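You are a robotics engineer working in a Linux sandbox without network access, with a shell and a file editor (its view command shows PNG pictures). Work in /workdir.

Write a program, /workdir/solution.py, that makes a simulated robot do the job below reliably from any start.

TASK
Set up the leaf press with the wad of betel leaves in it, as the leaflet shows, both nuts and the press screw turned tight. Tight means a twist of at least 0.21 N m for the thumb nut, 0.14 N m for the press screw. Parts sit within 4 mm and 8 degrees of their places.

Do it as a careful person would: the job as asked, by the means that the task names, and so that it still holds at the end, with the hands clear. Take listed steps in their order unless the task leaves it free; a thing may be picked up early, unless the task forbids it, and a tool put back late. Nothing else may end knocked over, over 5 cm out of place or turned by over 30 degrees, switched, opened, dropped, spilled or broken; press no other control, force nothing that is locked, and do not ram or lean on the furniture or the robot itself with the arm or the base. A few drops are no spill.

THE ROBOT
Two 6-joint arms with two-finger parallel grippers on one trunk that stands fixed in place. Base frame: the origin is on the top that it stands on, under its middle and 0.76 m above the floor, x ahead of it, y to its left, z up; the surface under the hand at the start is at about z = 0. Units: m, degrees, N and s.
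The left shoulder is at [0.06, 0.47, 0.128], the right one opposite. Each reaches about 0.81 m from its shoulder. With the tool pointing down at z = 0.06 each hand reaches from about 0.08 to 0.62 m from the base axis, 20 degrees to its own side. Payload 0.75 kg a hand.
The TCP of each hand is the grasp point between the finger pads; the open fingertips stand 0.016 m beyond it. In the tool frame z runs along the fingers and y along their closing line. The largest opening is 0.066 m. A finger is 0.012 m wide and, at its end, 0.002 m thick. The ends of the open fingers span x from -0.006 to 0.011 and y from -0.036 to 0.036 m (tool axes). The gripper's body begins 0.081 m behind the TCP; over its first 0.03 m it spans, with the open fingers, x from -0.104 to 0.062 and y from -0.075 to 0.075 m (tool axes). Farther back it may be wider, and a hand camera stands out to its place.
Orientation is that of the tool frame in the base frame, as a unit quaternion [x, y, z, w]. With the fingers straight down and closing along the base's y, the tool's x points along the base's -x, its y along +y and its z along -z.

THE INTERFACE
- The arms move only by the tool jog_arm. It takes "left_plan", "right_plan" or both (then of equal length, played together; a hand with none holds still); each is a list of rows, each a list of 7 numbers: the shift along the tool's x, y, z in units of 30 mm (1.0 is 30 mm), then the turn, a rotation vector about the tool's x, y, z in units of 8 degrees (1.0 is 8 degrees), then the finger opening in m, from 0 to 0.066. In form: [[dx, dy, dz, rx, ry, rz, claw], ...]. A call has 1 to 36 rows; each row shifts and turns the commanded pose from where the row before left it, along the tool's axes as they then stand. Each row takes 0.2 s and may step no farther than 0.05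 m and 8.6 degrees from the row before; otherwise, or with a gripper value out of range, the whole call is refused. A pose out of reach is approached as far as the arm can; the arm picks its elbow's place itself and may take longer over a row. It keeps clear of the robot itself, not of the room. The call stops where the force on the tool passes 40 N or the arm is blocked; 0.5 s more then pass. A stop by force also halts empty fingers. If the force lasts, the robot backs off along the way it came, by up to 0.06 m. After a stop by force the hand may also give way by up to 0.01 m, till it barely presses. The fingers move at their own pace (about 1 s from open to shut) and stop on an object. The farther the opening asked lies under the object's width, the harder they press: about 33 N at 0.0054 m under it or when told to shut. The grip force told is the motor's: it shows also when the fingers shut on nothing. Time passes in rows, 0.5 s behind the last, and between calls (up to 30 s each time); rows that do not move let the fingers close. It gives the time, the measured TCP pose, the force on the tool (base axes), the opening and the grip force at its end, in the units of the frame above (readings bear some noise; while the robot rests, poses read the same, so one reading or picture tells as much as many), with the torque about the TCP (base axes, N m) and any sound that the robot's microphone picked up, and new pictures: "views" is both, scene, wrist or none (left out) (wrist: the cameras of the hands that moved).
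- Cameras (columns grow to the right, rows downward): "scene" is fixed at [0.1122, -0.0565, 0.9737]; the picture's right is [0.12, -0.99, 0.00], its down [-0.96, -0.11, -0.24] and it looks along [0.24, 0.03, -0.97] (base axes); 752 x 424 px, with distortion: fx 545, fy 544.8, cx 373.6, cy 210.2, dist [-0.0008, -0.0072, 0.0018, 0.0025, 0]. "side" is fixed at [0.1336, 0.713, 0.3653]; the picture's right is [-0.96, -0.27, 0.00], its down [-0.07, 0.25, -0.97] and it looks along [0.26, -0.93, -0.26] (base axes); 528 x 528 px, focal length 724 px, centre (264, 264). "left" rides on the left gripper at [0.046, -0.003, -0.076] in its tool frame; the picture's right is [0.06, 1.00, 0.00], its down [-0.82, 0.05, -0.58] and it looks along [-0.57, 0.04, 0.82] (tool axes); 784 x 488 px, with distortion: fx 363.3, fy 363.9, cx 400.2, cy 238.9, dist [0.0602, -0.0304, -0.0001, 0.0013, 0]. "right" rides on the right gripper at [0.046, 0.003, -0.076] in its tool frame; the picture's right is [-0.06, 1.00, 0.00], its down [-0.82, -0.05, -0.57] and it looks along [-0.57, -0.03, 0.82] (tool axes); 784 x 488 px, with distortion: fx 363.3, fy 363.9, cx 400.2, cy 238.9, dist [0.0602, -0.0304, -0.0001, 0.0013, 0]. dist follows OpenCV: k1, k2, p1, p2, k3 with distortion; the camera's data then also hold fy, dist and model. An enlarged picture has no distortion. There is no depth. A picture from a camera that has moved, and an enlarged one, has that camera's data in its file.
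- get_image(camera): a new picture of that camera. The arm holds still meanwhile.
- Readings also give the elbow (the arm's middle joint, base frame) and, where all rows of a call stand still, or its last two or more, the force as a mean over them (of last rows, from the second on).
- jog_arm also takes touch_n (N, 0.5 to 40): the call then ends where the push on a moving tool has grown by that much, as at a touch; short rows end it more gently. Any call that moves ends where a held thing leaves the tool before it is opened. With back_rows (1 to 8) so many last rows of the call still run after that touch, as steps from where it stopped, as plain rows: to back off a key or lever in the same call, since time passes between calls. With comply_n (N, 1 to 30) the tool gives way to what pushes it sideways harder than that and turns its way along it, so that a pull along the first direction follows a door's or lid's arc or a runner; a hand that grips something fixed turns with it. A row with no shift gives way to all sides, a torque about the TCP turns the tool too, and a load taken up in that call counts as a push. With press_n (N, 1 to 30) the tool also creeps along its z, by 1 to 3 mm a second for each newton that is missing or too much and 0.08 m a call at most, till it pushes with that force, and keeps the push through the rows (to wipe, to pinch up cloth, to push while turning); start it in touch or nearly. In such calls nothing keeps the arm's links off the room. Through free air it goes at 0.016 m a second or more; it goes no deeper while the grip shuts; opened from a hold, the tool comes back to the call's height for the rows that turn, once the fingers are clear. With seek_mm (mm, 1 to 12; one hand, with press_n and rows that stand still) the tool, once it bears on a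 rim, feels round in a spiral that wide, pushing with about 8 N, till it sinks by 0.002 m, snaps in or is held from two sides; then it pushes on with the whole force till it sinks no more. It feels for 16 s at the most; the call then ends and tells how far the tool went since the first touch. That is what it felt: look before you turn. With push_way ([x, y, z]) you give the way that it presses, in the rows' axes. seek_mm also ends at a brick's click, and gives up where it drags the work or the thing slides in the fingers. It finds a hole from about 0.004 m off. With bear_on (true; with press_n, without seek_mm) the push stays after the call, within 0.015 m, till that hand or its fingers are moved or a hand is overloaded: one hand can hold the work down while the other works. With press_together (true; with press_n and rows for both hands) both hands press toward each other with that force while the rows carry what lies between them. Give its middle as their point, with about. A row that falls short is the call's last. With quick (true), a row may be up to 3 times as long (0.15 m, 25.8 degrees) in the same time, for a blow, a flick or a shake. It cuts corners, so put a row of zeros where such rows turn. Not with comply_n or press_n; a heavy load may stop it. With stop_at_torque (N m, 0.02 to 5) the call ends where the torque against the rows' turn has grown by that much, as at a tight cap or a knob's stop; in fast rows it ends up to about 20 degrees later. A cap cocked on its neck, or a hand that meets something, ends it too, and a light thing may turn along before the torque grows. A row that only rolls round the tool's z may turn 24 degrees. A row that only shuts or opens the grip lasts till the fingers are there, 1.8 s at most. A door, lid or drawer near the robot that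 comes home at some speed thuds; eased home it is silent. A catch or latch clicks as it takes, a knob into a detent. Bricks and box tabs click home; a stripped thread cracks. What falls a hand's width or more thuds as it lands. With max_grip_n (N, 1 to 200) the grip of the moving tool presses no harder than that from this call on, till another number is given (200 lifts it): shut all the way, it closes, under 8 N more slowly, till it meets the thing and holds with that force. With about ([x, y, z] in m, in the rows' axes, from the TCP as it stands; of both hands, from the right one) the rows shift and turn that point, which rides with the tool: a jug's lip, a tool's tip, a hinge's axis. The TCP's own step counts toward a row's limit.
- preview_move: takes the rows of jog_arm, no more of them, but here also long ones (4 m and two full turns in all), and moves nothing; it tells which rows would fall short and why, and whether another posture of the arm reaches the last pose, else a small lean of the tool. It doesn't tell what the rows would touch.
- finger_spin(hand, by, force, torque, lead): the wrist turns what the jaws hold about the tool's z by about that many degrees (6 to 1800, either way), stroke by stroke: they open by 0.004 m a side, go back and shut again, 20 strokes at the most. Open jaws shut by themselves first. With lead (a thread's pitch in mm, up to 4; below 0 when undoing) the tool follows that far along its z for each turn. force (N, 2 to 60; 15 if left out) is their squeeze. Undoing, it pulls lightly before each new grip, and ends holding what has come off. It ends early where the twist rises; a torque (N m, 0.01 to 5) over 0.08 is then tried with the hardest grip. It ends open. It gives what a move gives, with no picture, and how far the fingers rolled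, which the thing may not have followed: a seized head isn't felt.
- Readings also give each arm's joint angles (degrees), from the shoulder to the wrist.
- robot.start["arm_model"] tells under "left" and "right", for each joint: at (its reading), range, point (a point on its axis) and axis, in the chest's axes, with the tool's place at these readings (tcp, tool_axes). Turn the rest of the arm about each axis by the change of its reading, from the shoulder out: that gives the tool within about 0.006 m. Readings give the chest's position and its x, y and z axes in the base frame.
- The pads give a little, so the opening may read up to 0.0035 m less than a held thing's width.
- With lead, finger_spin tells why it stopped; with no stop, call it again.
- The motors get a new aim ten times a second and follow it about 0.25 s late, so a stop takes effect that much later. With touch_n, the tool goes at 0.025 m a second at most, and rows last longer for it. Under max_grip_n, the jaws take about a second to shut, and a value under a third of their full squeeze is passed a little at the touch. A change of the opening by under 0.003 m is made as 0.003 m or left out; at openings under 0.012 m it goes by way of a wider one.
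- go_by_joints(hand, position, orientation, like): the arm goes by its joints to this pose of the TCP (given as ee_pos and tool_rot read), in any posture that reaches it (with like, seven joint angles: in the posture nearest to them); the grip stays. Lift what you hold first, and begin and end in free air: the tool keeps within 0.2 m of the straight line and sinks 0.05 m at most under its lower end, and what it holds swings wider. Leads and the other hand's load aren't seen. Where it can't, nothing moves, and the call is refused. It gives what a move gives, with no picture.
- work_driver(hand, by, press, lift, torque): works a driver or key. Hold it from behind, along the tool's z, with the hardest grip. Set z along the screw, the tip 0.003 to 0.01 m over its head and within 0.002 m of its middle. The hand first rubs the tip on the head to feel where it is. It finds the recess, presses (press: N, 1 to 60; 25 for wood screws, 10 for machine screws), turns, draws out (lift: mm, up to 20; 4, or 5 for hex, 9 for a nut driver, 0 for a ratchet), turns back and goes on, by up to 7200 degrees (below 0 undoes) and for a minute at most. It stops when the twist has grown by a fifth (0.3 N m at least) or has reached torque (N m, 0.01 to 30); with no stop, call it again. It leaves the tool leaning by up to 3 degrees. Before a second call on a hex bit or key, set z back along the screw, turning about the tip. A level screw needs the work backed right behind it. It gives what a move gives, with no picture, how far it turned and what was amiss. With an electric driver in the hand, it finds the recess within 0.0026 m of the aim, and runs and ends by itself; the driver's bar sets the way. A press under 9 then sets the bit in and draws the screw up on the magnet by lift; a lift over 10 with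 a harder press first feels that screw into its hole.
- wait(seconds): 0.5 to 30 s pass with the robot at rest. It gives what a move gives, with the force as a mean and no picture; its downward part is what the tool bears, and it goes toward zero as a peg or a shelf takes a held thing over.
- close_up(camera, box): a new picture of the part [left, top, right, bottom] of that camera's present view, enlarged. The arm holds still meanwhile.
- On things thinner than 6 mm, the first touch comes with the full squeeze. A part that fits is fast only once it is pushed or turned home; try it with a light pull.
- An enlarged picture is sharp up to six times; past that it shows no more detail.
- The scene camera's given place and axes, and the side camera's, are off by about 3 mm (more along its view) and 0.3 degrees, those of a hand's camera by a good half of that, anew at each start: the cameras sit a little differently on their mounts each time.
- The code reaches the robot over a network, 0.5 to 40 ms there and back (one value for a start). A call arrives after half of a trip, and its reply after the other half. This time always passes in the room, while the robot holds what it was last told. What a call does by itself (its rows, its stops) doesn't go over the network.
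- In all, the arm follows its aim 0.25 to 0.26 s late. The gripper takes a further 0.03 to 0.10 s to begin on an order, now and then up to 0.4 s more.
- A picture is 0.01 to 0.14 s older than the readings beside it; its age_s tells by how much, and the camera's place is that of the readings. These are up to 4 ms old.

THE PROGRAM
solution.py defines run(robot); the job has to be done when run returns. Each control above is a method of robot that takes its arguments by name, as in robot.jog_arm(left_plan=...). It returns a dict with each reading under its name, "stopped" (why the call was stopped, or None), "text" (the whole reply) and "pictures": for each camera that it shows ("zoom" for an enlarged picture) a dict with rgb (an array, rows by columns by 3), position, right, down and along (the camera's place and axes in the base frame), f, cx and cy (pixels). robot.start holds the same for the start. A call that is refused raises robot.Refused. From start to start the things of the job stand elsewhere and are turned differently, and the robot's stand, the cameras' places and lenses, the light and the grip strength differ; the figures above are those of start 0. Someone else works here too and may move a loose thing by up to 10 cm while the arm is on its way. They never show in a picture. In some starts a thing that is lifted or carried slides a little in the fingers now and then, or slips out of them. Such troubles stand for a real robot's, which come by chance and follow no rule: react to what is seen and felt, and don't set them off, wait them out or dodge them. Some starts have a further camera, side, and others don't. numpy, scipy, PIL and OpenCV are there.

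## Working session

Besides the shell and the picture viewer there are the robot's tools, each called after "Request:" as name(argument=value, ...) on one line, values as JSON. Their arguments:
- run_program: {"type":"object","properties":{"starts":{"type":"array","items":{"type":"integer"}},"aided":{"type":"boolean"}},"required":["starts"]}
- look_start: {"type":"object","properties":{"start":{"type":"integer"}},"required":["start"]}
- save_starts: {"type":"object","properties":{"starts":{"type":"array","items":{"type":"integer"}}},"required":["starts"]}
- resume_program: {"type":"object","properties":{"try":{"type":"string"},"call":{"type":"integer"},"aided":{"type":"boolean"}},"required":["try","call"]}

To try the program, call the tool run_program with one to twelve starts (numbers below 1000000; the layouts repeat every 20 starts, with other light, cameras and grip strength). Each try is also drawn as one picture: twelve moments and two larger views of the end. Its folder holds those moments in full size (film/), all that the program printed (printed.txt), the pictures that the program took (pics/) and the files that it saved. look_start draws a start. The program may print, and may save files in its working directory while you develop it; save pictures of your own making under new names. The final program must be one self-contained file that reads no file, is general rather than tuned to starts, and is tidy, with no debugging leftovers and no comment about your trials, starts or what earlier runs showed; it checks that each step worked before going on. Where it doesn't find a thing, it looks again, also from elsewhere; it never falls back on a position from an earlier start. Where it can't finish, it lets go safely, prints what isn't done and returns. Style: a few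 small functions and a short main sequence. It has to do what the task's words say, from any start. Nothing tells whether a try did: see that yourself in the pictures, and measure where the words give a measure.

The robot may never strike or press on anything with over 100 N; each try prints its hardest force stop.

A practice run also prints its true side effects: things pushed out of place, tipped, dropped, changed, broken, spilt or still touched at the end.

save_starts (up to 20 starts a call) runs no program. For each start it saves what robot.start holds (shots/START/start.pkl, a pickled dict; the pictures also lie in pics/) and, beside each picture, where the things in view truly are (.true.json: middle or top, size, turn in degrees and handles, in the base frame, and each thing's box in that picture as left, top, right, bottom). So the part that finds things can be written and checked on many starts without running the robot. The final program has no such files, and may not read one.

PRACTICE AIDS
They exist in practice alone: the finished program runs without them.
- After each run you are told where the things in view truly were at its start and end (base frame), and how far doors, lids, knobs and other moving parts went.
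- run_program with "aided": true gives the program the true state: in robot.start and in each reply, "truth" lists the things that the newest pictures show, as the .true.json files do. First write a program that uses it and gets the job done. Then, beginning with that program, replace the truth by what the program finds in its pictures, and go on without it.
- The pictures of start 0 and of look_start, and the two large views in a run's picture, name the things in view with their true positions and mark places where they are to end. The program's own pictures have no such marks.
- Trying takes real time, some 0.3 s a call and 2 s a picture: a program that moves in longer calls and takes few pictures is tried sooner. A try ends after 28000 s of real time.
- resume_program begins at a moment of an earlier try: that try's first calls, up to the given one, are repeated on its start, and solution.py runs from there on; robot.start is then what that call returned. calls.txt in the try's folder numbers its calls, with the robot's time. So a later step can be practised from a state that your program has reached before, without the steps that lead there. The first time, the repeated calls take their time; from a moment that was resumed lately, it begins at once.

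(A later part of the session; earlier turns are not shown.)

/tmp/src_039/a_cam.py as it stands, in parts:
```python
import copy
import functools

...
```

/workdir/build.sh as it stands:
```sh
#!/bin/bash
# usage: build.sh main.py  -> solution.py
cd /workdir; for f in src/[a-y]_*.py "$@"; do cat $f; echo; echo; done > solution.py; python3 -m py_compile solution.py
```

```bash
cd /workdir && sed -i 's/^import functools$/import functools\nimport itertools/' src/a_cam.py && for r in 111 117 100; do echo "== $r"; n=$(grep "nut doesn't go in" runs/039_start$r/log.txt | head -1 | awk '{print $1}'); SKIP="fit place\|survey" W=190 ./lg 039_start$r $((n-28)) $((n+28)); done
```

```text
== 111
483   look r look_at learnt [0.1 0.1 0.2][0.0 -0.0 0.0] | nut [349, -98, 15] y-117 t0; nut [351, -30, 134] y-27 t0
483    fit confirm frame 0.49/0.58 [-0.5 -1.2 -0.0][-0.0 0.0 -0.4] 1
483    fit sits nut 0.48/0.95 [0.0 -0.2 -0.3][0.2 0.2 0.0] 3
483  sits nut True
483 === MOUNT nut t 743 cpu 166s
484   travel r look_at [380.5 -133.0 87.4] tilt 0 miss [0.3 0.6 -3.4][-0.4 0.3 -0.4]
485   look r look_at learnt [-0.1 0.2 0.5][0.0 -0.1 0.1] | nut [349, -98, 15] y-117 t0; nut [351, -30, 134] y-27 t0
486   travel r look_at [329.2 -142.9 87.4] tilt 0 miss [0.8 1.2 0.1][-0.2 0.2 -0.6]
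487   look r look_at learnt [0.6 0.1 0.0][0.0 -0.1 -0.0] | nut [349, -98, 15] y-117 t0; nut [351, -30, 134] y-27 t0
487    fit confirm screw 0.39/0.37 [-0.2 2.4 3.9][-10.8 3.6 -0.2] 1
487  inspect nut 0.61 0.61 0.61 0.29 best [346.1 -94.2 8.0] t1 y0 lost: []
487  route nut right lean 35 h7 SEAT 1.3s
488   travel r approach [342.6 -119.0 56.9] tilt 36 miss [4.1 -1.1 -2.3][-0.3 -0.1 -0.5]
489   look r approach learnt [-0.2 -0.2 -0.1][-0.0 0.0 0.0] | nut [349, -98, 15] y-117 t0; nut [351, -30, 134] y-27 t0
489    fit approach nut 0.54/1.00 [0.1 0.1 -0.1][-0.1 -0.3 0.0] 1
496   ease left 0.7 [0.2 -0.0 -0.9][-0.1 -0.1 -0.2] 31.4/0.4/0 26.0/1.3/1 18.4/0.2/1 13.4/1.3/2 7.6/0.7/2 2.1/0.7/2 0.7/0.6/1
498   fingers clasp 0 -> 25.3 16.2 [-1.1 0.2 0.3][0.0 -0.0 0.5]
499   look r check_hand NOT learnt [0.0 0.0 0.0][0.0 0.0 0.0] | nut [347, -97, 15] y-121 t0; nut [351, -30, 134] y-27 t0
499    fit slid nut 0.66/0.70 [-0.4 2.3 0.4][0.5 0.2 -0.4] 6
499    fit check_hand nut 0.68/0.70 [-0.2 2.4 0.0][0.1 0.3 -0.2] 1
500  route nut right lean 35 h7 SEAT 0.0s
501   travel r lower [343.1 92.6 191.6] tilt 35 miss [2.2 0.8 -0.9][0.5 -0.1 -0.6]
502   look r check_hand learnt [0.1 -0.3 -0.8][-0.1 0.1 -0.0] | nut [346, 93, 178] y-131 t1; nut [351, -30, 134] y-27 t0
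502    fit check_hand nut 0.55/0.70 [0.1 0.1 0.0][-0.0 0.2 0.1] 1
502    sight [0.3 0.3 0.0][0.0 0.0 -0.0] mouth 0.54/1.00
504   ease left 0.6 [-0.1 0.2 -0.6][0.2 0.1 -0.1] 6.6/1.4/2 0.6/0.2/2
505   look r check_hand learnt [0.1 -0.1 0.2][0.0 -0.0 -0.0] | nut [349, 95, 163] y-132 t0; nut [351, -30, 134] y-27 t0
505    fit check_hand nut 0.55/0.70 [-0.0 -0.1 0.0][0.2 -0.1 -0.3] 1
505    sight [-0.0 -0.4 -0.0][0.0 0.0 0.0] mouth 0.58/1.00
508   ease left -1.0 [0.4 -0.6 1.0][0.1 0.1 0.1] 2.1/2.0/2 1.7/1.2/0 -1.0/0.7/0
511   ease left 4.5 [-0.5 -2.0 -4.5][-0.8 -0.1 -0.2] 4.4/2.4/5 4.5/2.5/3 4.5/2.1/7
511 PRINT Trying again: the nut doesn't go in.
513  route nut right lean 35 h7 SEAT 0.0s
514   travel r lower [343.3 92.5 192.2] tilt 35 miss [2.6 0.2 4.0][0.8 -0.3 -0.3]
515   look r check_hand learnt [-0.5 0.2 0.0][0.0 0.0 0.1] | nut [346, 95, 174] y-132 t1; nut [351, -30, 134] y-27 t0
515    fit check_hand nut 0.55/0.70 [-0.0 0.1 0.0][-0.2 0.2 0.3] 1
515    sight [-0.5 -0.3 0.0][0.0 -0.0 0.0] mouth 0.56/1.00
519   ease left 0.2 [-2.0 0.5 -0.2][-0.1 0.1 0.0] 4.8/1.7/1 4.7/2.3/3 1.8/0.4/2 0.2/2.1/1
520   look r check_hand learnt [0.1 -0.1 -0.1][-0.0 -0.0 0.0] | nut [351, 94, 162] y-133 t0; nut [351, -30, 134] y-27 t0
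520    fit check_hand nut 0.56/0.70 [0.0 -0.1 0.0][0.1 0.0 -0.1] 1
520    sight [0.1 -0.1 -0.0][-0.0 0.0 -0.0] mouth 0.57/1.00
531   ease left -0.7 [2.5 -1.0 0.7][0.1 -0.0 -0.3] 2.2/2.2/1 1.2/0.4/2 -2.0/2.7/3 4.1/1.4/-4 3.2/1.1/1 1.5/1.7/2 1.2/0.4/3 -3.1/2.5/1 5.9/1.2/-4 1.5/1.1/3 -0.7/2.7/3
535   ease left 0.5 [-0.4 -0.2 -0.5][-0.4 -0.0 0.4] 1.4/0.3/3 1.3/0.3/1 1.2/0.3/2 0.5/0.4/3
537   ease left 4.3 [0.2 -0.6 -4.3][-0.7 -0.0 0.2] 7.5/0.9/5 4.3/0.6/9
538   look r check_hand learnt [0.3 -0.2 -0.2][-0.0 0.0 -0.0] | nut [349, 94, 141] y-133 t0; nut [351, -30, 134] y-27 t0
538    fit check_hand nut 0.54/0.70 [0.1 -0.0 0.0][0.1 0.4 -0.2] 1
== 117
277   look r look_at learnt [0.0 -0.1 -0.1][0.0 0.1 -0.0] | crossbar [296, -51, 124] y68 t0
277    fit sits crossbar 0.55/0.96 [0.2 0.0 0.1][-0.3 0.1 0.3] 1
277  sits crossbar True
277 === MOUNT nut t 411 cpu 136s
278   travel r look_at [130.6 -208.7 96.6] tilt 17 miss [-2.7 1.1 -0.3][-0.2 0.8 0.2]
279   look r look_at learnt [-0.3 -0.0 -0.2][0.0 0.0 0.0] | nut [154, -176, 8] y-31 t11; nut [438, -285, 15] y89 t0
280   travel r look_at [183.7 -177.1 96.6] tilt 17 miss [-1.4 2.8 -0.1][0.1 0.9 0.1]
281   look r look_at learnt [-0.4 -0.2 -0.7][-0.1 0.1 -0.2] | nut [154, -176, 8] y-31 t11; nut [438, -285, 15] y89 t0
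281  inspect nut 0.66 0.66 0.66 0.29 best [150.4 -182.9 1.7] t9 y-0 lost: []
281  route nut right lean 20 h5 SEAT 1.1s
282   travel r approach [156.9 -186.3 56.9] tilt 13 miss [-1.8 3.5 1.7][0.4 0.7 -0.0]
283   look r approach learnt [-0.3 0.1 0.3][0.1 -0.0 0.2] | nut [154, -176, 8] y-31 t11; nut [438, -285, 15] y89 t0
283    fit approach nut 0.57/1.00 [0.3 -0.7 0.7][-1.9 -0.6 0.1] 1
290   ease left -0.4 [0.2 0.1 0.4][-0.2 -0.0 -0.2] 30.3/2.5/0 23.1/2.2/2 17.2/1.2/2 11.3/1.1/3 5.5/1.3/3 1.6/0.9/3 -0.4/0.2/3
292   fingers clasp 0 -> 26.5 15.7 [0.7 -0.2 -0.1][0.1 -0.3 -0.1]
293   look r check_hand learnt [0.1 -0.0 -0.2][-0.0 0.0 0.0] | nut [156, -175, 8] y-30 t11; nut [440, -285, 15] y89 t0
293    fit slid nut 0.62/0.68 [0.3 -1.6 -0.7][-0.7 0.3 0.3] 6
293    fit check_hand nut 0.60/0.69 [-0.1 -1.7 -0.0][-0.3 -0.2 0.2] 1
294  route nut right lean 20 h4 SEAT 0.0s
295   travel r lower [269.7 -116.7 191.4] tilt 20 miss [-0.1 0.8 2.8][0.4 0.7 0.3]
296   look r check_hand learnt [0.7 -0.2 0.2][-0.0 -0.2 -0.0] | nut [273, -110, 175] y-56 t1; nut [440, -285, 15] y89 t0
296    fit check_hand nut 0.62/0.69 [-0.0 0.0 -0.0][-0.2 -0.3 0.1] 1
296    sight [-0.1 0.1 0.0][-0.0 0.0 -0.0] mouth 0.58/1.00
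299   ease left 0.5 [-0.5 1.1 -0.5][0.0 -0.1 0.1] 6.9/1.4/2 2.1/0.8/2 0.5/1.2/2
300   look r check_hand learnt [-0.1 0.1 0.1][0.0 0.1 -0.0] | nut [273, -109, 163] y-56 t0; nut [440, -285, 15] y89 t0
300    fit check_hand nut 0.57/0.70 [-0.0 0.0 -0.0][-0.1 -0.1 0.1] 1
300    sight [0.0 -0.1 -0.0][-0.0 -0.0 -0.0] mouth 0.50/0.78
302   ease left 0.9 [0.0 -0.9 -0.9][0.1 0.3 -0.2] 3.6/2.4/2 0.9/0.9/2
305   ease left 2.7 [0.7 -2.0 -2.7][-0.5 -0.1 -0.1] 3.8/2.5/4 2.9/2.7/4 2.7/2.1/7
305 PRINT Trying again: the nut doesn't go in.
307  route nut right lean 19 h4 SEAT 0.0s
308   travel r lower [269.7 -116.7 190.1] tilt 19 miss [0.7 3.7 2.6][0.6 0.2 0.6]
309   look r check_hand learnt [-0.0 0.0 0.0][0.0 -0.0 0.1] | nut [272, -112, 175] y-65 t3; nut [440, -285, 15] y89 t0
309    fit check_hand nut 0.57/0.66 [-1.0 -0.0 -0.0][0.4 0.5 -0.3] 1
309    sight [-0.1 1.0 0.0][-0.0 -0.0 -0.1] mouth 0.55/1.00
312   ease left -0.5 [0.0 0.2 0.5][-0.1 -0.0 -0.0] 7.3/1.3/2 1.2/0.0/2 -0.5/0.2/2
313   look r check_hand learnt [0.1 -0.0 0.0][-0.0 -0.0 -0.0] | nut [273, -108, 161] y-64 t2; nut [440, -285, 15] y89 t0
313    fit check_hand nut 0.57/0.65 [0.1 0.0 -0.0][0.1 0.2 -0.1] 1
313    sight [0.1 -0.3 0.0][-0.0 -0.0 -0.0] mouth 0.40/0.89
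320   ease left -0.3 [1.1 1.0 0.3][-0.4 -0.0 0.4] 4.4/0.1/2 0.5/1.1/2 6.5/0.3/-4 2.3/1.1/1 -0.9/1.8/2 7.3/1.0/-4 -0.3/1.5/2
322   ease left -0.2 [-0.5 -0.2 0.2][0.1 0.1 -0.3] 1.8/1.0/1 -0.2/0.5/2
324   ease left 4.9 [-0.0 -0.5 -4.9][0.0 0.4 -0.1] 5.0/0.4/6 4.9/0.5/11
325   look r check_hand learnt [-0.1 0.0 -0.1][0.0 0.0 0.1] | nut [272, -108, 141] y-64 t0; nut [440, -285, 15] y89 t0
325    fit slid nut 0.62/0.64 [1.3 -0.0 -2.2][-0.2 0.5 0.1] 6
325    fit check_hand nut 0.53/0.66 [-0.1 -0.1 -0.0][-0.1 -0.9 0.1] 1
327   fingers put 29 -> 29.3 0.1 [-0.1 -1.0 -0.3][-0.3 0.1 0.0]
328   fingers put 36 -> 36.2 0.1 [0.2 -0.0 -1.0][0.1 -0.3 0.1]
330   travel r look_at [265.7 -184.7 193.3] tilt 17 miss [1.6 3.8 2.2][0.2 0.3 0.1]
331   fingers look_at 66 -> 66.0 0.1 [-0.2 -0.2 0.1][-0.2 0.1 0.1]
332   look r look_at learnt [0.2 -0.3 0.1][0.0 -0.0 -0.0] | nut [272, -108, 141] y-64 t0; nut [440, -285, 15] y89 t0
333   travel r look_at [305.7 -154.5 212.4] tilt 0 miss [-1.7 1.8 -1.8][0.4 0.4 0.3]
== 100
244   ease left 0.2 [-2.8 -1.1 -0.8][-0.3 0.3 0.0] 30.6/1.1/0 25.1/0.6/1 18.3/1.7/3 11.4/1.1/4 6.3/2.6/2 1.7/1.4/3 1.1/0.7/2 0.2/2.0/2 4.8/1.1/-4 -0.2/2.8/2 6.0/1.2/-4 2.3/1.9/3 0.2/3.1/0
246   fingers clasp 0 -> 26.8 18.9 [0.1 1.2 0.1][0.3 0.0 0.0]
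247   look r check_hand NOT learnt [0.0 0.0 0.0][0.0 0.0 0.0] | nut [380, -257, 15] y37 t0; nut [393, -191, 15] y-28 t0
247    fit slid nut 0.59/0.70 [-0.4 -1.7 -0.5][-0.2 1.1 0.1] 6
247    fit check_hand nut 0.58/0.70 [-0.7 -1.8 -0.0][0.1 0.4 -0.1] 1
248  route nut right lean 20 h6 SEAT 0.0s
249   travel r lower [356.0 -87.9 193.2] tilt 20 miss [-0.0 0.8 -0.6][0.2 0.2 -0.1]
250   look r check_hand learnt [-0.2 0.6 -0.1][0.1 -0.1 -0.0] | nut [358, -88, 178] y40 t0; nut [393, -191, 15] y-28 t0
250    fit check_hand nut 0.62/0.70 [0.1 -0.0 -0.0][0.1 0.2 -0.1] 1
250    sight [0.2 -0.1 0.0][0.0 0.0 0.1] mouth 0.55/1.00
253   ease left -0.0 [-0.3 -0.2 0.0][-0.3 -0.0 0.2] 9.0/0.3/3 3.2/1.1/2 -0.0/0.4/0
254   look r check_hand learnt [-0.4 0.2 -0.0][-0.0 0.1 0.0] | nut [358, -87, 162] y40 t0; nut [393, -191, 15] y-28 t0
254    fit check_hand nut 0.62/0.70 [0.0 0.0 -0.0][-0.0 0.1 0.0] 1
254    sight [-0.2 0.0 0.0][-0.0 -0.0 -0.1] mouth 0.42/0.88
259   ease left 0.3 [0.8 -0.3 -0.3][0.1 -0.0 -0.3] 4.3/0.5/2 0.8/1.2/1 4.8/0.7/-4 2.3/0.7/2 0.3/0.8/-3
260   ease left 3.3 [-0.2 -1.1 -3.3][-0.2 0.1 0.0] 3.3/1.1/6
260 PRINT Trying again: the nut doesn't go in.
262  route nut right lean 21 h6 SEAT 0.0s
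263   travel r lower [355.9 -88.1 192.6] tilt 21 miss [0.1 1.8 2.2][0.4 -0.2 -0.0]
264   look r check_hand learnt [0.2 -0.1 0.0][0.0 -0.0 -0.0] | nut [358, -90, 175] y39 t1; nut [393, -191, 15] y-28 t0
264    fit check_hand nut 0.63/0.70 [0.0 -0.0 -0.0][0.0 0.4 -0.0] 1
264    sight [0.3 0.6 0.0][-0.0 0.0 0.1] mouth 0.55/1.00
267   ease left -0.0 [0.5 -0.0 0.0][-0.0 -0.3 -0.1] 11.0/0.6/2 3.0/0.8/2 -0.0/0.5/2
268   look r check_hand learnt [0.1 -0.1 0.1][0.0 -0.1 0.0] | nut [358, -87, 161] y39 t0; nut [393, -191, 15] y-28 t0
268    fit check_hand nut 0.61/0.70 [0.0 -0.0 -0.0][0.0 0.1 -0.0] 1
268    sight [0.0 -0.0 0.0][0.0 0.0 0.1] mouth 0.45/0.83
275   ease left -1.6 [0.2 2.5 1.6][0.7 -0.1 -0.2] 4.9/1.8/3 -1.1/1.9/2 6.7/0.3/-4 -1.0/2.8/2 5.8/0.7/-3 3.4/1.0/2 -1.6/2.5/-0
278   ease left 0.7 [0.5 0.6 -0.7][0.2 0.2 -0.1] 5.0/2.4/4 4.1/4.2/6 0.7/0.7/1
280   ease left 4.1 [0.2 0.9 -4.1][0.3 -0.2 0.3] 4.2/1.0/4 4.1/0.9/10
281   look r check_hand learnt [-0.3 -0.0 -0.1][-0.0 0.0 0.0] | nut [358, -87, 141] y54 t0; nut [393, -191, 15] y-28 t0
283   fingers put 29 -> 29.3 0.0 [-2.0 -2.0 -0.8][-0.6 0.5 0.3]
284   fingers put 36 -> 36.3 0.0 [0.3 0.2 0.3][0.1 -0.2 -0.0]
286   travel r look_at [336.5 -156.3 195.3] tilt 17 miss [1.7 2.6 -1.5][0.3 -0.0 -0.3]
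287   fingers look_at 66 -> 66.0 0.0 [0.5 -0.8 -0.1][-0.2 -0.1 0.1]
288   look r look_at learnt [0.2 -0.1 -0.0][0.0 -0.1 -0.0] | nut [358, -87, 141] y54 t0; nut [393, -191, 15] y-28 t0
```

```bash
cd /workdir && rm -rf /tmp/src_051 && cp -r src /tmp/src_051 && ./build.sh exp/trace.py
```

```text
(no output)
```

Request:
run_program(starts=[122,123,125,126,128,130], aided=true)

```text
start 122: the program ran to its end; ended at 1321 s after 788 calls; force stops 0; side effects: none; picture: runs/051_start122/film.png
truly, at the start (base frame, m): leaf press frame middle [0.342, -0.062, 0.072], turned -102.0 degrees; juice beaker middle [0.246, 0.085, 0.032], turned 153.0 degrees; strainer basket middle [0.33, 0.15, 0.033], turned -90.0 degrees; betel leaf wad middle [0.498, 0.185, 0.017], turned 174.0 degrees; piston middle [0.499, 0.125, 0.03], turned -124.0 degrees; crossbar middle [0.285, -0.266, 0.025], turned 0.0 degrees; thumb nut middle [0.186, -0.206, 0.008], turned 6.0 degrees; thumb nut middle [0.236, -0.186, 0.015], turned -56.0 degrees; press screw middle [0.481, -0.183, 0.029], turned 23.0 degrees; strainer board middle [0.355, 0.15, 0.004], turned -90.0 degrees; crossbar board middle [0.355, -0.238, 0.017], turned -90.0 degrees; steel cup of fennel seeds middle [0.38, -0.35, 0.02], turned -90.0 degrees; fresh betel leaf middle [0.397, 0.316, 0.005], its own corners [[0.359, 0.355, 0.005], [0.345, 0.306, 0.006], [0.402, 0.29, 0.005], [0.416, 0.337, 0.004]], 100% lying open; steel cup of rock sugar middle [0.47, -0.355, 0.02], turned -90.0 degrees; fresh betel leaf middle [0.321, 0.355, 0.005], its own corners [[0.297, 0.298, 0.004], [0.355, 0.304, 0.005], [0.325, 0.42, 0.004], [0.321, 0.42, 0.004]], 100% lying open; steel thali middle [0.37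, 0.36, 0.012], turned -90.0 degrees
truly, at the end (base frame, m): leaf press frame middle [0.337, -0.062, 0.072], turned -98.0 degrees; juice beaker middle [0.336, -0.061, 0.042], turned 106.0 degrees; strainer basket middle [0.336, -0.061, 0.063], turned -10.0 degrees; betel leaf wad middle [0.339, -0.062, 0.051], turned 79.0 degrees; piston middle [0.336, -0.061, 0.082], turned -79.0 degrees; crossbar middle [0.336, -0.062, 0.124], turned -98.0 degrees; thumb nut middle [0.345, -0.001, 0.134], turned -67.0 degrees; thumb nut middle [0.328, -0.124, 0.134], turned -80.0 degrees; press screw middle [0.336, -0.062, 0.138], turned 124.0 degrees; napkin middle [0.31, 0.585, 0.002], its own corners [[0.233, 0.653, 0.001], [0.232, 0.647, 0.002], [0.237, 0.648, 0.003], [0.239, 0.65, 0.004]], 27% lying open; steel cup of cardamom pods middle [0.415, -0.435, 0.02], turned -90.0 degrees; fresh betel leaf middle [0.321, 0.355, 0.005], its own corners [[0.297, 0.298, 0.004], [0.355, 0.304, 0.005], [0.325, 0.42, 0.004], [0.321, 0.42, 0.004]], 100% lying open; steel cup of fennel seeds middle [0.38, -0.35, 0.02], turned -90.0 degrees; fresh betel leaf middle [0.399, 0.394, 0.005], its own corners [[0.341, 0.411, 0.004], [0.356, 0.352, 0.006], [0.412, 0.362, 0.005], [0.395, 0.429, 0.004]], 100% lying open; side plate middle [0.31, -0.635, 0.01], turned -90.0 degrees; steel thali middle [0.37, 0.36, 0.012], turned -90.0 degrees

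start 123: the program ran to its end; ended at 1285 s after 811 calls; force stops 0; side effects: none; picture: runs/051_start123/film.png
truly, at the start (base frame, m): leaf press frame middle [0.301, -0.004, 0.072], turned -87.0 degrees; juice beaker middle [0.169, 0.159, 0.034], turned -13.0 degrees; strainer basket middle [0.29, 0.196, 0.033], turned -89.0 degrees; betel leaf wad middle [0.381, 0.227, 0.017], turned -175.0 degrees; piston middle [0.421, 0.168, 0.03], turned -72.0 degrees; crossbar middle [0.235, -0.216, 0.025], turned 0.0 degrees; thumb nut middle [0.263, -0.126, 0.008], turned 175.0 degrees; thumb nut middle [0.437, -0.183, 0.015], turned -162.0 degrees; press screw middle [0.351, -0.145, 0.029], turned 126.0 degrees; strainer board middle [0.315, 0.196, 0.004], turned -89.0 degrees; crossbar board middle [0.305, -0.188, 0.017], turned -90.0 degrees; steel cup of fennel seeds middle [0.33, -0.3, 0.02], turned -90.0 degrees; fresh betel leaf middle [0.347, 0.366, 0.005], its own corners [[0.309, 0.405, 0.005], [0.295, 0.356, 0.006], [0.352, 0.34, 0.005], [0.366, 0.387, 0.004]], 100% lying open; fresh betel leaf middle [0.271, 0.405, 0.005], its own corners [[0.247, 0.348, 0.004], [0.305, 0.354, 0.005], [0.275, 0.47, 0.004], [0.271, 0.47, 0.004]], 100% lying open; steel thali middle [0.32, 0.41, 0.012], turned -90.0 degrees; steel cup of rock sugar middle [0.42, -0.305, 0.02], turned -90.0 degrees
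truly, at the end (base frame, m): leaf press frame middle [0.301, -0.004, 0.072], turned -87.0 degrees; juice beaker middle [0.302, -0.004, 0.042], turned 19.0 degrees; strainer basket middle [0.302, -0.003, 0.063], turned -99.0 degrees; betel leaf wad middle [0.304, -0.001, 0.051], turned -166.0 degrees; piston middle [0.303, -0.003, 0.082], turned -108.0 degrees; crossbar middle [0.301, -0.003, 0.124], turned -87.0 degrees; thumb nut middle [0.304, -0.066, 0.134], turned 161.0 degrees; thumb nut middle [0.298, 0.058, 0.134], turned -130.0 degrees; press screw middle [0.301, -0.003, 0.138], turned -156.0 degrees; fresh betel leaf middle [0.271, 0.405, 0.005], its own corners [[0.247, 0.348, 0.004], [0.305, 0.354, 0.005], [0.275, 0.47, 0.004], [0.271, 0.47, 0.004]], 100% lying open; fresh betel leaf middle [0.349, 0.444, 0.005], its own corners [[0.291, 0.461, 0.004], [0.306, 0.402, 0.006], [0.362, 0.412, 0.005], [0.345, 0.479, 0.004]], 100% lying open; steel thali middle [0.32, 0.41, 0.012], turned -90.0 degrees; side plate middle [0.26, -0.585, 0.01], turned -90.0 degrees; steel cup of cardamom pods middle [0.365, -0.385, 0.02], turned -90.0 degrees; fresh betel leaf middle [0.347, 0.366, 0.005], its own corners [[0.309, 0.405, 0.005], [0.295, 0.356, 0.006], [0.352, 0.34, 0.005], [0.366, 0.387, 0.004]], 100% lying open; napkin middle [0.26, 0.635, 0.002], its own corners [[0.183, 0.703, 0.001], [0.182, 0.697, 0.002], [0.187, 0.698, 0.003], [0.189, 0.7, 0.004]], 27% lying open
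Trying again: the wad left the fingers.
Trying again: the crossbar left the fingers.
Trying again: the nut doesn't go in.

start 125: the program ran to its end; ended at 1304 s after 800 calls; force stops 0; side effects: none; picture: runs/051_start125/film.png
truly, at the start (base frame, m): leaf press frame middle [0.287, 0.01, 0.072], turned -64.0 degrees; juice beaker middle [0.132, 0.206, 0.032], turned -82.0 degrees; strainer basket middle [0.28, 0.2, 0.033], turned -90.0 degrees; betel leaf wad middle [0.211, 0.195, 0.017], turned -138.0 degrees; piston middle [0.44, 0.164, 0.03], turned -1.0 degrees; crossbar middle [0.236, -0.205, 0.025], turned -5.0 degrees; thumb nut middle [0.196, -0.143, 0.015], turned -95.0 degrees; thumb nut middle [0.312, -0.139, 0.015], turned 158.0 degrees; press screw middle [0.427, -0.166, 0.029], turned 20.0 degrees; strainer board middle [0.305, 0.2, 0.004], turned -90.0 degrees; crossbar board middle [0.308, -0.183, 0.017], turned -95.0 degrees; fresh betel leaf middle [0.347, 0.366, 0.005], its own corners [[0.309, 0.405, 0.005], [0.295, 0.356, 0.006], [0.352, 0.34, 0.005], [0.366, 0.387, 0.004]], 100% lying open; steel cup of fennel seeds middle [0.33, -0.3, 0.02], turned -90.0 degrees; fresh betel leaf middle [0.271, 0.405, 0.005], its own corners [[0.247, 0.348, 0.004], [0.305, 0.354, 0.005], [0.275, 0.47, 0.004], [0.271, 0.47, 0.004]], 100% lying open; steel thali middle [0.32, 0.41, 0.012], turned -90.0 degrees; steel tumbler middle [0.565, 0.365, 0.049], turned -90.0 degrees
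truly, at the end (base frame, m): leaf press frame middle [0.286, 0.009, 0.072], turned -65.0 degrees; juice beaker middle [0.287, 0.01, 0.042], turned -50.0 degrees; strainer basket middle [0.287, 0.01, 0.063], turned -140.0 degrees; betel leaf wad middle [0.284, 0.01, 0.051], turned -136.0 degrees; piston middle [0.287, 0.01, 0.082], turned -3.0 degrees; crossbar middle [0.287, 0.009, 0.124], turned -66.0 degrees; thumb nut middle [0.312, -0.047, 0.134], turned -139.0 degrees; thumb nut middle [0.26, 0.065, 0.134], turned -175.0 degrees; press screw middle [0.287, 0.009, 0.138], turned -155.0 degrees; fresh betel leaf middle [0.271, 0.405, 0.005], its own corners [[0.247, 0.348, 0.004], [0.305, 0.354, 0.005], [0.275, 0.47, 0.004], [0.271, 0.47, 0.004]], 100% lying open; fresh betel leaf middle [0.349, 0.444, 0.005], its own corners [[0.291, 0.461, 0.004], [0.306, 0.402, 0.006], [0.362, 0.412, 0.005], [0.345, 0.479, 0.004]], 100% lying open; steel thali middle [0.32, 0.41, 0.012], turned -90.0 degrees; side plate middle [0.26, -0.585, 0.01], turned -90.0 degrees; steel cup of cardamom pods middle [0.365, -0.385, 0.02], turned -90.0 degrees; fresh betel leaf middle [0.347, 0.366, 0.005], its own corners [[0.309, 0.405, 0.005], [0.295, 0.356, 0.006], [0.352, 0.34, 0.005], [0.366, 0.387, 0.004]], 100% lying open; napkin middle [0.26, 0.635, 0.002], its own corners [[0.183, 0.703, 0.001], [0.182, 0.697, 0.002], [0.187, 0.698, 0.003], [0.189, 0.7, 0.004]], 27% lying open

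start 126: the program ran to its end; ended at 433 s after 261 calls; force stops 0; side effects: none; picture: runs/051_start126/film.png
truly, at the start (base frame, m): leaf press frame middle [0.299, 0.063, 0.072], turned -82.0 degrees; juice beaker middle [0.187, 0.247, 0.034], turned -89.0 degrees; strainer basket middle [0.348, 0.233, 0.033], turned -22.0 degrees; betel leaf wad middle [0.435, 0.19, 0.014], turned -74.0 degrees; piston middle [0.26, 0.235, 0.03], turned -140.0 degrees; crossbar middle [0.207, -0.148, 0.025], turned -1.0 degrees; thumb nut middle [0.131, -0.102, 0.01], turned -30.0 degrees; thumb nut middle [0.324, -0.081, 0.015], turned 161.0 degrees; press screw middle [0.445, -0.088, 0.029], turned 165.0 degrees; crossbar board middle [0.309, -0.127, 0.017], turned -91.0 degrees; steel cup of fennel seeds middle [0.33, -0.25, 0.02], turned -90.0 degrees; steel cup of rock sugar middle [0.42, -0.255, 0.02], turned -90.0 degrees; leaflet middle [0.597, 0.01, 0.133], turned -90.0 degrees; strainer board middle [0.302, 0.248, 0.004], turned -89.0 degrees; steel cup of cardamom pods middle [0.365, -0.335, 0.02], turned -90.0 degrees; fresh betel leaf middle [0.347, 0.416, 0.005], its own corners [[0.309, 0.455, 0.005], [0.295, 0.406, 0.006], [0.352, 0.39, 0.005], [0.366, 0.437, 0.004]], 100% lying open
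truly, at the end (base frame, m): leaf press frame middle [0.299, 0.063, 0.072], turned -82.0 degrees; juice beaker middle [0.298, 0.063, 0.042], turned -11.0 degrees; strainer basket middle [0.299, 0.063, 0.063], turned -71.0 degrees; betel leaf wad middle [0.487, 0.124, 0.017], turned -46.0 degrees; piston middle [0.26, 0.235, 0.03], turned -140.0 degrees; crossbar middle [0.207, -0.148, 0.025], turned -1.0 degrees; thumb nut middle [0.131, -0.102, 0.01], turned -30.0 degrees; thumb nut middle [0.324, -0.081, 0.015], turned 161.0 degrees; press screw middle [0.445, -0.088, 0.029], turned 165.0 degrees; fresh betel leaf middle [0.271, 0.455, 0.005], its own corners [[0.247, 0.398, 0.004], [0.305, 0.404, 0.005], [0.275, 0.52, 0.004], [0.271, 0.52, 0.004]], 100% lying open; side plate middle [0.26, -0.535, 0.01], turned -90.0 degrees; steel thali middle [0.32, 0.46, 0.012], turned -90.0 degrees; fresh betel leaf middle [0.349, 0.494, 0.005], its own corners [[0.291, 0.511, 0.004], [0.306, 0.452, 0.006], [0.362, 0.462, 0.005], [0.345, 0.529, 0.004]], 100% lying open; fresh betel leaf middle [0.347, 0.416, 0.005], its own corners [[0.309, 0.455, 0.005], [0.295, 0.406, 0.006], [0.352, 0.39, 0.005], [0.366, 0.437, 0.004]], 100% lying open; steel cup of cardamom pods middle [0.365, -0.335, 0.02], turned -90.0 degrees; lid middle [0.51, -0.55, 0.059], turned -12.0 degrees
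Trying again: the beaker doesn't go in.
Trying again: the wad left the fingers.
Trying again: the wad left the fingers.
Trying again: no way to bring the wad to its place.
Trying again: no way to bring the wad to its place.
Trying again: no way to bring the wad to its place.
Trying again: no way to bring the wad to its place.
Trying again: no way to bring the wad to its place.
Stopped: no way to bring the wad to its place. Not done: wad, piston, crossbar, nut, nut, screw

start 128: the program ran to its end; ended at 1320 s after 795 calls; force stops 0; side effects: none; picture: runs/051_start128/film.png
truly, at the start (base frame, m): leaf press frame middle [0.29, 0.0, 0.072], turned -76.0 degrees; juice beaker middle [0.133, 0.204, 0.032], turned 126.0 degrees; strainer basket middle [0.245, 0.164, 0.033], turned 103.0 degrees; betel leaf wad middle [0.355, 0.2, 0.017], turned -90.0 degrees; piston middle [0.432, 0.161, 0.03], turned 83.0 degrees; crossbar middle [0.427, -0.144, 0.015], turned -79.0 degrees; thumb nut middle [0.363, -0.228, 0.015], turned -89.0 degrees; thumb nut middle [0.232, -0.146, 0.015], turned -179.0 degrees; press screw middle [0.31, -0.143, 0.029], turned 178.0 degrees; strainer board middle [0.305, 0.2, 0.004], turned -90.0 degrees; crossbar board middle [0.299, -0.177, 0.017], turned -93.0 degrees; steel cup of fennel seeds middle [0.33, -0.3, 0.02], turned -90.0 degrees; steel cup of rock sugar middle [0.42, -0.305, 0.02], turned -90.0 degrees; leaflet middle [0.588, -0.038, 0.133], turned -92.0 degrees; fresh betel leaf middle [0.347, 0.366, 0.005], its own corners [[0.309, 0.405, 0.005], [0.295, 0.356, 0.006], [0.352, 0.34, 0.005], [0.366, 0.387, 0.004]], 100% lying open; glass bowl middle [0.587, 0.244, 0.027], turned 3.0 degrees
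truly, at the end (base frame, m): leaf press frame middle [0.29, 0.0, 0.072], turned -76.0 degrees; juice beaker middle [0.289, -0.001, 0.042], turned -120.0 degrees; strainer basket middle [0.289, -0.002, 0.063], turned 168.0 degrees; betel leaf wad middle [0.288, -0.002, 0.051], turned -156.0 degrees; piston middle [0.288, -0.002, 0.082], turned 63.0 degrees; crossbar middle [0.29, -0.001, 0.124], turned -77.0 degrees; thumb nut middle [0.305, -0.06, 0.134], turned -61.0 degrees; thumb nut middle [0.276, 0.06, 0.134], turned 137.0 degrees; press screw middle [0.29, -0.001, 0.138], turned -59.0 degrees; fresh betel leaf middle [0.271, 0.405, 0.005], its own corners [[0.247, 0.348, 0.004], [0.305, 0.354, 0.005], [0.275, 0.47, 0.004], [0.271, 0.47, 0.004]], 100% lying open; steel thali middle [0.32, 0.41, 0.012], turned -90.0 degrees; fresh betel leaf middle [0.349, 0.444, 0.005], its own corners [[0.291, 0.461, 0.004], [0.306, 0.402, 0.006], [0.362, 0.412, 0.005], [0.345, 0.479, 0.004]], 100% lying open; side plate middle [0.26, -0.585, 0.01], turned -90.0 degrees; steel cup of cardamom pods middle [0.365, -0.385, 0.02], turned -90.0 degrees; fresh betel leaf middle [0.347, 0.366, 0.005], its own corners [[0.309, 0.405, 0.005], [0.295, 0.356, 0.006], [0.352, 0.34, 0.005], [0.366, 0.387, 0.004]], 100% lying open; napkin middle [0.26, 0.635, 0.002], its own corners [[0.183, 0.703, 0.001], [0.182, 0.697, 0.002], [0.187, 0.698, 0.003], [0.189, 0.7, 0.004]], 27% lying open
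Trying again: the basket left the fingers.
Trying again: the wad has slid in the fingers.

start 130: the program ran to its end; ended at 1218 s after 747 calls; force stops 0; side effects: none; picture: runs/051_start130/film.png
truly, at the start (base frame, m): leaf press frame middle [0.355, 0.048, 0.072], turned -113.0 degrees; juice beaker middle [0.181, 0.293, 0.031], turned -166.0 degrees; strainer basket middle [0.33, 0.25, 0.033], turned -90.0 degrees; betel leaf wad middle [0.405, 0.25, 0.017], turned -90.0 degrees; piston middle [0.473, 0.209, 0.03], turned -86.0 degrees; crossbar middle [0.289, -0.169, 0.025], turned -1.0 degrees; thumb nut middle [0.262, -0.113, 0.015], turned -177.0 degrees; thumb nut middle [0.35, -0.109, 0.015], turned 22.0 degrees; press screw middle [0.409, -0.107, 0.029], turned -128.0 degrees; crossbar board middle [0.359, -0.142, 0.017], turned -91.0 degrees; strainer board middle [0.355, 0.25, 0.004], turned -90.0 degrees; steel cup of fennel seeds middle [0.38, -0.25, 0.02], turned -90.0 degrees; steel cup of rock sugar middle [0.47, -0.255, 0.02], turned -90.0 degrees; steel cup of cardamom pods middle [0.415, -0.335, 0.02], turned -90.0 degrees; fresh betel leaf middle [0.397, 0.416, 0.005], its own corners [[0.359, 0.455, 0.005], [0.345, 0.406, 0.006], [0.402, 0.39, 0.005], [0.416, 0.437, 0.004]], 100% lying open; fresh betel leaf middle [0.321, 0.455, 0.005], its own corners [[0.297, 0.398, 0.004], [0.355, 0.404, 0.005], [0.325, 0.52, 0.004], [0.321, 0.52, 0.004]], 100% lying open
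truly, at the end (base frame, m): leaf press frame middle [0.355, 0.048, 0.072], turned -113.0 degrees; juice beaker middle [0.355, 0.048, 0.042], turned 149.0 degrees; strainer basket middle [0.354, 0.048, 0.063], turned -125.0 degrees; betel leaf wad middle [0.356, 0.049, 0.051], turned -133.0 degrees; piston middle [0.355, 0.047, 0.082], turned -94.0 degrees; crossbar middle [0.356, 0.047, 0.124], turned -113.0 degrees; thumb nut middle [0.38, 0.105, 0.134], turned 169.0 degrees; thumb nut middle [0.331, -0.009, 0.134], turned 8.0 degrees; press screw middle [0.356, 0.047, 0.138], turned -127.0 degrees; side plate middle [0.31, -0.535, 0.01], turned -90.0 degrees; fresh betel leaf middle [0.321, 0.455, 0.005], its own corners [[0.297, 0.398, 0.004], [0.355, 0.404, 0.005], [0.325, 0.52, 0.004], [0.321, 0.52, 0.004]], 100% lying open; steel thali middle [0.37, 0.46, 0.012], turned -90.0 degrees; fresh betel leaf middle [0.397, 0.416, 0.005], its own corners [[0.359, 0.455, 0.005], [0.345, 0.406, 0.006], [0.402, 0.39, 0.005], [0.416, 0.437, 0.004]], 100% lying open; steel cup of cardamom pods middle [0.415, -0.335, 0.02], turned -90.0 degrees; strainer board middle [0.355, 0.25, 0.004], turned -90.0 degrees; steel cup of fennel seeds middle [0.38, -0.25, 0.02], turned -90.0 degrees
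```

```bash
cd /workdir && grep "MOUNT\|PRINT" runs/051_start126/log.txt | cut -c1-100; n=$(grep "MOUNT wad" runs/051_start126/log.txt | awk '{print $1}'); SKIP="fit place\|survey" W=210 ./lg 051_start126 $n 205
```

```text
  9 === MOUNT beaker t 9 cpu 31s
 44 PRINT Trying again: the beaker doesn't go in.
 71 === MOUNT basket t 109 cpu 45s
118 === MOUNT wad t 169 cpu 61s
137 PRINT Trying again: the wad left the fingers.
166 PRINT Trying again: the wad left the fingers.
182 PRINT Trying again: no way to bring the wad to its place.
197 PRINT Trying again: no way to bring the wad to its place.
212 PRINT Trying again: no way to bring the wad to its place.
227 PRINT Trying again: no way to bring the wad to its place.
242 PRINT Trying again: no way to bring the wad to its place.
257 PRINT Stopped: no way to bring the wad to its place. Not done: wad, piston, crossbar, nut, nut, 
118   look l look_at learnt [-0.4 -0.4 0.3][-0.1 0.0 -0.0] | basket [299, 63, 63] y-71 t0
118    fit sits basket 0.58/1.00 [-0.4 0.1 -0.0][-0.4 0.1 0.4] 1
118  sits basket True
118 === MOUNT wad t 169 cpu 61s
119   travel l look_at [451.2 248.6 86.7] tilt 0 miss [1.9 0.9 2.5][0.3 -0.6 -0.2]
120   look l look_at learnt [0.7 0.6 0.2][-0.0 -0.0 0.0] | wad [435, 190, 14] y-74 t23
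121   travel l look_at [402.2 231.5 86.7] tilt 0 miss [1.0 -0.4 1.7][-0.0 -0.3 0.0]
122   look l look_at learnt [0.0 0.0 -0.2][0.0 0.0 -0.0] | wad [435, 190, 14] y-74 t23
122  inspect wad 0.29 0.29 0.29 0.26 best [442.1 199.7 2.7] t0 y-0 lost: []
122  route wad left lean 0 h8 stand [400.0 240.3 8.0] t0 y0 1.9s
123   travel l approach [444.2 197.5 62.1] tilt 0 miss [-0.3 0.3 1.8][-0.1 -0.5 -0.1]
124   look l approach learnt [0.2 -0.2 0.3][-0.0 -0.1 -0.0] | wad [435, 190, 14] y-74 t23
124    fit approach wad 0.33/1.00 [-0.5 -0.8 1.0][0.0 0.0 0.1] 1
131   ease left -0.1 [0.4 0.8 0.1][0.2 0.0 -0.0] 26.2/0.7/2 21.4/0.2/2 15.2/0.3/2 8.7/0.2/2 2.8/1.1/3 1.1/1.0/3 -0.1/0.9/3
133   fingers clasp 0 -> 33.7 2.7 [0.6 -0.9 0.1][-0.4 -0.2 0.0]
134   fingers clasp 38 -> 38.5 0.1 [-0.4 0.1 -0.0][0.1 0.1 -0.0]
135   fingers clasp 0 -> 34.8 0.6 [0.0 -0.1 0.0][-0.1 0.1 0.1]
136   look l check_hand learnt [0.0 0.1 -0.2][0.0 0.0 0.0] | wad [434, 189, 14] y-74 t22
136    fit slid wad 0.23/0.89 [-0.5 -1.4 0.4][-0.0 -0.0 -0.0] 2
136    fit check_hand wad 0.22/0.89 [-0.4 -1.4 0.0][-0.0 -0.0 -0.0] 1
137    ! jog_arm {} {'stopped': 'stopped in row 6 (left hand): the held thing left the tool; the commanded pose is now the measured one'}
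137 PRINT Trying again: the wad left the fingers.
139   fingers back_off 10 -> 10.0 0.0 [-0.4 0.3 0.1][0.0 0.1 -0.0]
141   travel l use [250.0 470.0 270.0] tilt 0 miss [4.2 -1.3 1.1][0.7 0.8 -0.0]
149   travel l look_at [402.5 231.9 85.1] tilt 0 miss [-0.6 -2.2 -1.2][0.2 0.3 -0.2]
150   fingers look_at 66 -> 65.5 0.1 [0.4 -0.1 -0.1][-0.1 -0.2 0.0]
151   look l look_at learnt [-0.1 -0.0 -0.2][0.0 0.0 -0.0] | wad [434, 187, 14] y-79 t20
152   travel l look_at [451.5 249.1 85.1] tilt 0 miss [0.8 1.2 0.6][-0.1 -0.0 -0.2]
153   look l look_at learnt [0.4 0.2 0.3][-0.0 0.0 -0.0] | wad [434, 187, 14] y-79 t20
153  inspect wad 0.30 0.29 0.29 0.27 best [440.7 196.5 2.6] t0 y-1 lost: []
153  route wad left lean 0 h8 stand [400.0 240.3 8.0] t0 y0 1.9s
154   travel l approach [439.8 194.0 62.0] tilt 0 miss [-0.9 2.5 0.2][0.4 0.6 -0.1]
155   look l approach learnt [-0.2 0.0 -0.2][0.0 0.1 0.0] | wad [434, 187, 14] y-79 t20
155    fit approach wad 0.32/1.00 [0.1 0.1 2.0][0.0 -0.0 0.0] 1
161   ease left -0.9 [-0.1 -0.7 0.9][-0.2 -0.1 -0.1] 26.1/1.7/2 20.0/0.5/3 13.8/0.4/3 8.3/0.8/2 3.1/1.0/3 -0.9/0.7/2
163   fingers clasp 0 -> 34.8 0.6 [0.8 0.3 0.2][0.1 -0.2 -0.2]
164   look l check_hand learnt [-0.0 0.2 0.2][0.0 0.0 0.0] | wad [433, 187, 14] y-79 t20
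164    fit slid wad 0.26/0.95 [-1.8 0.0 3.3][0.0 0.0 0.0] 2
164    fit check_hand wad 0.18/0.89 [-0.6 -0.3 0.0][-0.0 -0.0 0.0] 1
165  route wad left lean 0 h9 stand [430.0 90.3 0.0] t0 y0 1.8s
166    ! jog_arm {} {'stopped': 'stopped in row 4 (left hand): the held thing left the tool; the commanded pose is now the measured one'}
166 PRINT Trying again: the wad left the fingers.
168   fingers back_off 10 -> 10.0 0.0 [-0.3 -0.4 0.0][-0.2 0.0 0.2]
170   travel l use [250.0 470.0 270.0] tilt 0 miss [3.1 -2.5 0.7][1.2 0.7 -0.1]
178   travel l look_at [395.9 151.7 85.1] tilt 0 miss [-1.9 -1.8 -1.3][0.4 0.3 0.0]
179   fingers look_at 66 -> 65.9 0.1 [0.0 0.0 0.0][0.0 0.0 0.0]
180   look l look_at learnt [-0.0 -0.5 0.4][-0.1 -0.1 -0.0] | wad [487, 124, 17] y-46 t90
181   travel l look_at [444.9 168.9 85.1] tilt 0 miss [2.6 0.3 -1.7][0.2 -0.1 0.1]
182   look l look_at learnt [0.0 0.0 -0.5][0.0 0.1 -0.0] | wad [487, 124, 17] y-46 t90
182  inspect wad 0.30 0.15 0.13 0.05 best [498.8 139.3 18.5] t90 y-135 lost: []
182 PRINT Trying again: no way to bring the wad to its place.
184   fingers back_off 76 -> 65.9 0.1 [-1.2 0.7 -1.8][-0.2 0.0 0.0]
186   travel l use [250.0 470.0 270.0] tilt 0 miss [5.2 0.2 0.9][1.2 0.9 0.2]
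194   travel l look_at [453.2 166.9 97.2] tilt 0 miss [0.2 0.4 -3.1][0.5 0.5 0.3]
195   look l look_at learnt [0.3 -0.0 0.6][0.0 -0.1 0.0] | wad [487, 124, 17] y-46 t90
196   travel l look_at [443.5 115.9 97.2] tilt 0 miss [-0.1 -1.6 -1.6][-0.1 0.3 0.0]
197   look l look_at learnt [0.3 -0.3 -0.8][0.0 -0.0 0.1] | wad [487, 124, 17] y-46 t90
197  inspect wad 0.41 0.41 0.41 0.19 best [498.8 138.8 18.4] t90 y-137 lost: []
197 PRINT Trying again: no way to bring the wad to its place.
199   fingers back_off 76 -> 65.9 0.1 [-0.1 0.1 -0.1][0.0 -0.0 0.0]
201   travel l use [250.0 470.0 270.0] tilt 0 miss [1.3 -1.0 2.3][1.1 0.8 0.3]
```

```bash
cd /workdir && for r in 122 123 125 128 130; do echo == $r; grep "STROKE\|SETTLES\|fit settles" runs/051_start$r/log.txt | cut -c1-130; done; grep "frame \[" runs/051_start122/log.txt | sed 's/\(^ *[0-9]* *[a-z]* [a-z]* [a-z_]*\).*\(frame \[[^]]*\] y[-0-9]*\).*/\1 \2/' | awk '{k=$(NF-3) $(NF-2) $(NF); if (k!=p) print; p=k}'
```

```text
== 122
181    fit settles wad 0.31/0.79 [3.4 -0.2 1.3][0.0 0.0 -0.0] 1
181    fit settles wad 0.25/0.74 [16.0 -11.5 -0.4][-0.0 0.0 107.1] 60
192  STROKE [4.0 -1.0 -12.0] t0 asked [-3.1 -0.8 0.0] F [8.0 11.9 0.6]
196    fit settles wad 0.22/0.87 [1.2 -1.4 1.3][-0.0 -0.0 0.0] 1
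196    fit settles wad 0.15/1.00 [2.3 -0.8 -0.7][0.0 0.0 -2.9] 60
196  SETTLES True seen [1.2 -1.4 8.8] true [2.0 -2.0 -12.0] t0
== 123
173    fit settles wad 0.49/0.76 [2.6 2.6 1.5][-0.0 -0.0 0.0] 1
173    fit settles wad 0.25/0.72 [21.2 -5.1 -0.5][-0.0 -0.0 139.1] 60
185  STROKE [3.0 3.0 -12.0] t0 asked [-3.3 -3.1 0.0] F [-3.7 10.3 -1.2]
189    fit settles wad 0.38/0.73 [1.0 1.2 1.0][0.0 -0.0 0.1] 1
189    fit settles wad 0.23/0.74 [-3.0 1.0 0.9][0.0 -0.0 4.1] 60
189  SETTLES True seen [1.0 1.2 8.8] true [1.0 2.0 -12.0] t0
== 125
141    fit settles wad 0.30/1.00 [-4.1 -1.2 0.9][0.0 0.0 -0.1] 1
141    fit settles wad 0.21/1.00 [1.9 -5.7 0.0][-0.0 0.0 60.4] 60
156  STROKE [-4.0 0.0 -12.0] t0 asked [3.5 0.3 0.0] F [-4.3 5.8 0.6]
160    fit settles wad 0.22/0.66 [-2.1 -3.4 1.0][-0.0 0.0 -0.1] 1
160    fit settles wad 0.15/0.58 [-5.4 -2.2 -1.0][0.0 0.0 -3.1] 60
178  STROKE [-3.0 -3.0 -12.0] t0 asked [1.5 2.7 0.0] F [4.1 -8.4 2.6]
182    fit settles wad 0.22/0.70 [-2.3 -1.4 1.6][-0.0 0.0 0.0] 1
182    fit settles wad 0.14/0.62 [15.2 -7.1 -3.0][0.0 0.0 147.9] 60
182  SETTLES True seen [-2.3 -1.4 8.8] true [-3.0 0.0 -12.0] t0
== 128
182    fit settles wad 0.13/0.83 [-1.0 -0.6 1.0][0.0 -0.0 -0.0] 1
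182    fit settles wad 0.17/0.79 [-4.8 -2.5 -1.5][0.0 -0.0 9.4] 60
195  STROKE [-1.0 0.0 -12.0] t0 asked [16.8 2.8 -12.5] F [-6.2 10.4 -0.7]
205    fit settles wad 0.37/0.53 [-1.2 -0.9 1.2][0.0 -0.0 0.0] 1
205    fit settles wad 0.25/0.51 [6.0 -6.9 -1.7][0.0 -0.0 73.5] 60
205  SETTLES True seen [-1.2 -0.9 8.8] true [-1.0 0.0 -12.0] t0
== 130
130    fit settles wad 0.46/0.85 [3.7 -0.4 0.2][-0.0 -0.0 -0.1] 1
130    fit settles wad 0.22/0.81 [13.3 -6.2 0.5][0.0 -0.0 87.8] 60
144  STROKE [3.0 0.0 -12.0] t0 asked [-3.0 0.5 0.0] F [6.4 -7.2 2.6]
148    fit settles wad 0.21/0.79 [2.1 0.3 0.8][0.0 -0.0 -0.2] 1
148    fit settles wad 0.16/0.82 [3.3 -4.4 -0.5][-0.0 0.0 22.6] 60
148  SETTLES True seen [2.1 0.3 8.8] true [2.0 0.0 -12.0] t0
  9  survey begin  frame [342, -62, 72] y-102
534   look r grip frame [341, -62, 72] y-101
563   look r grip frame [340, -62, 72] y-100
575   look r grip frame [338, -62, 72] y-99
587   look r grip frame [337, -62, 72] y-98
```

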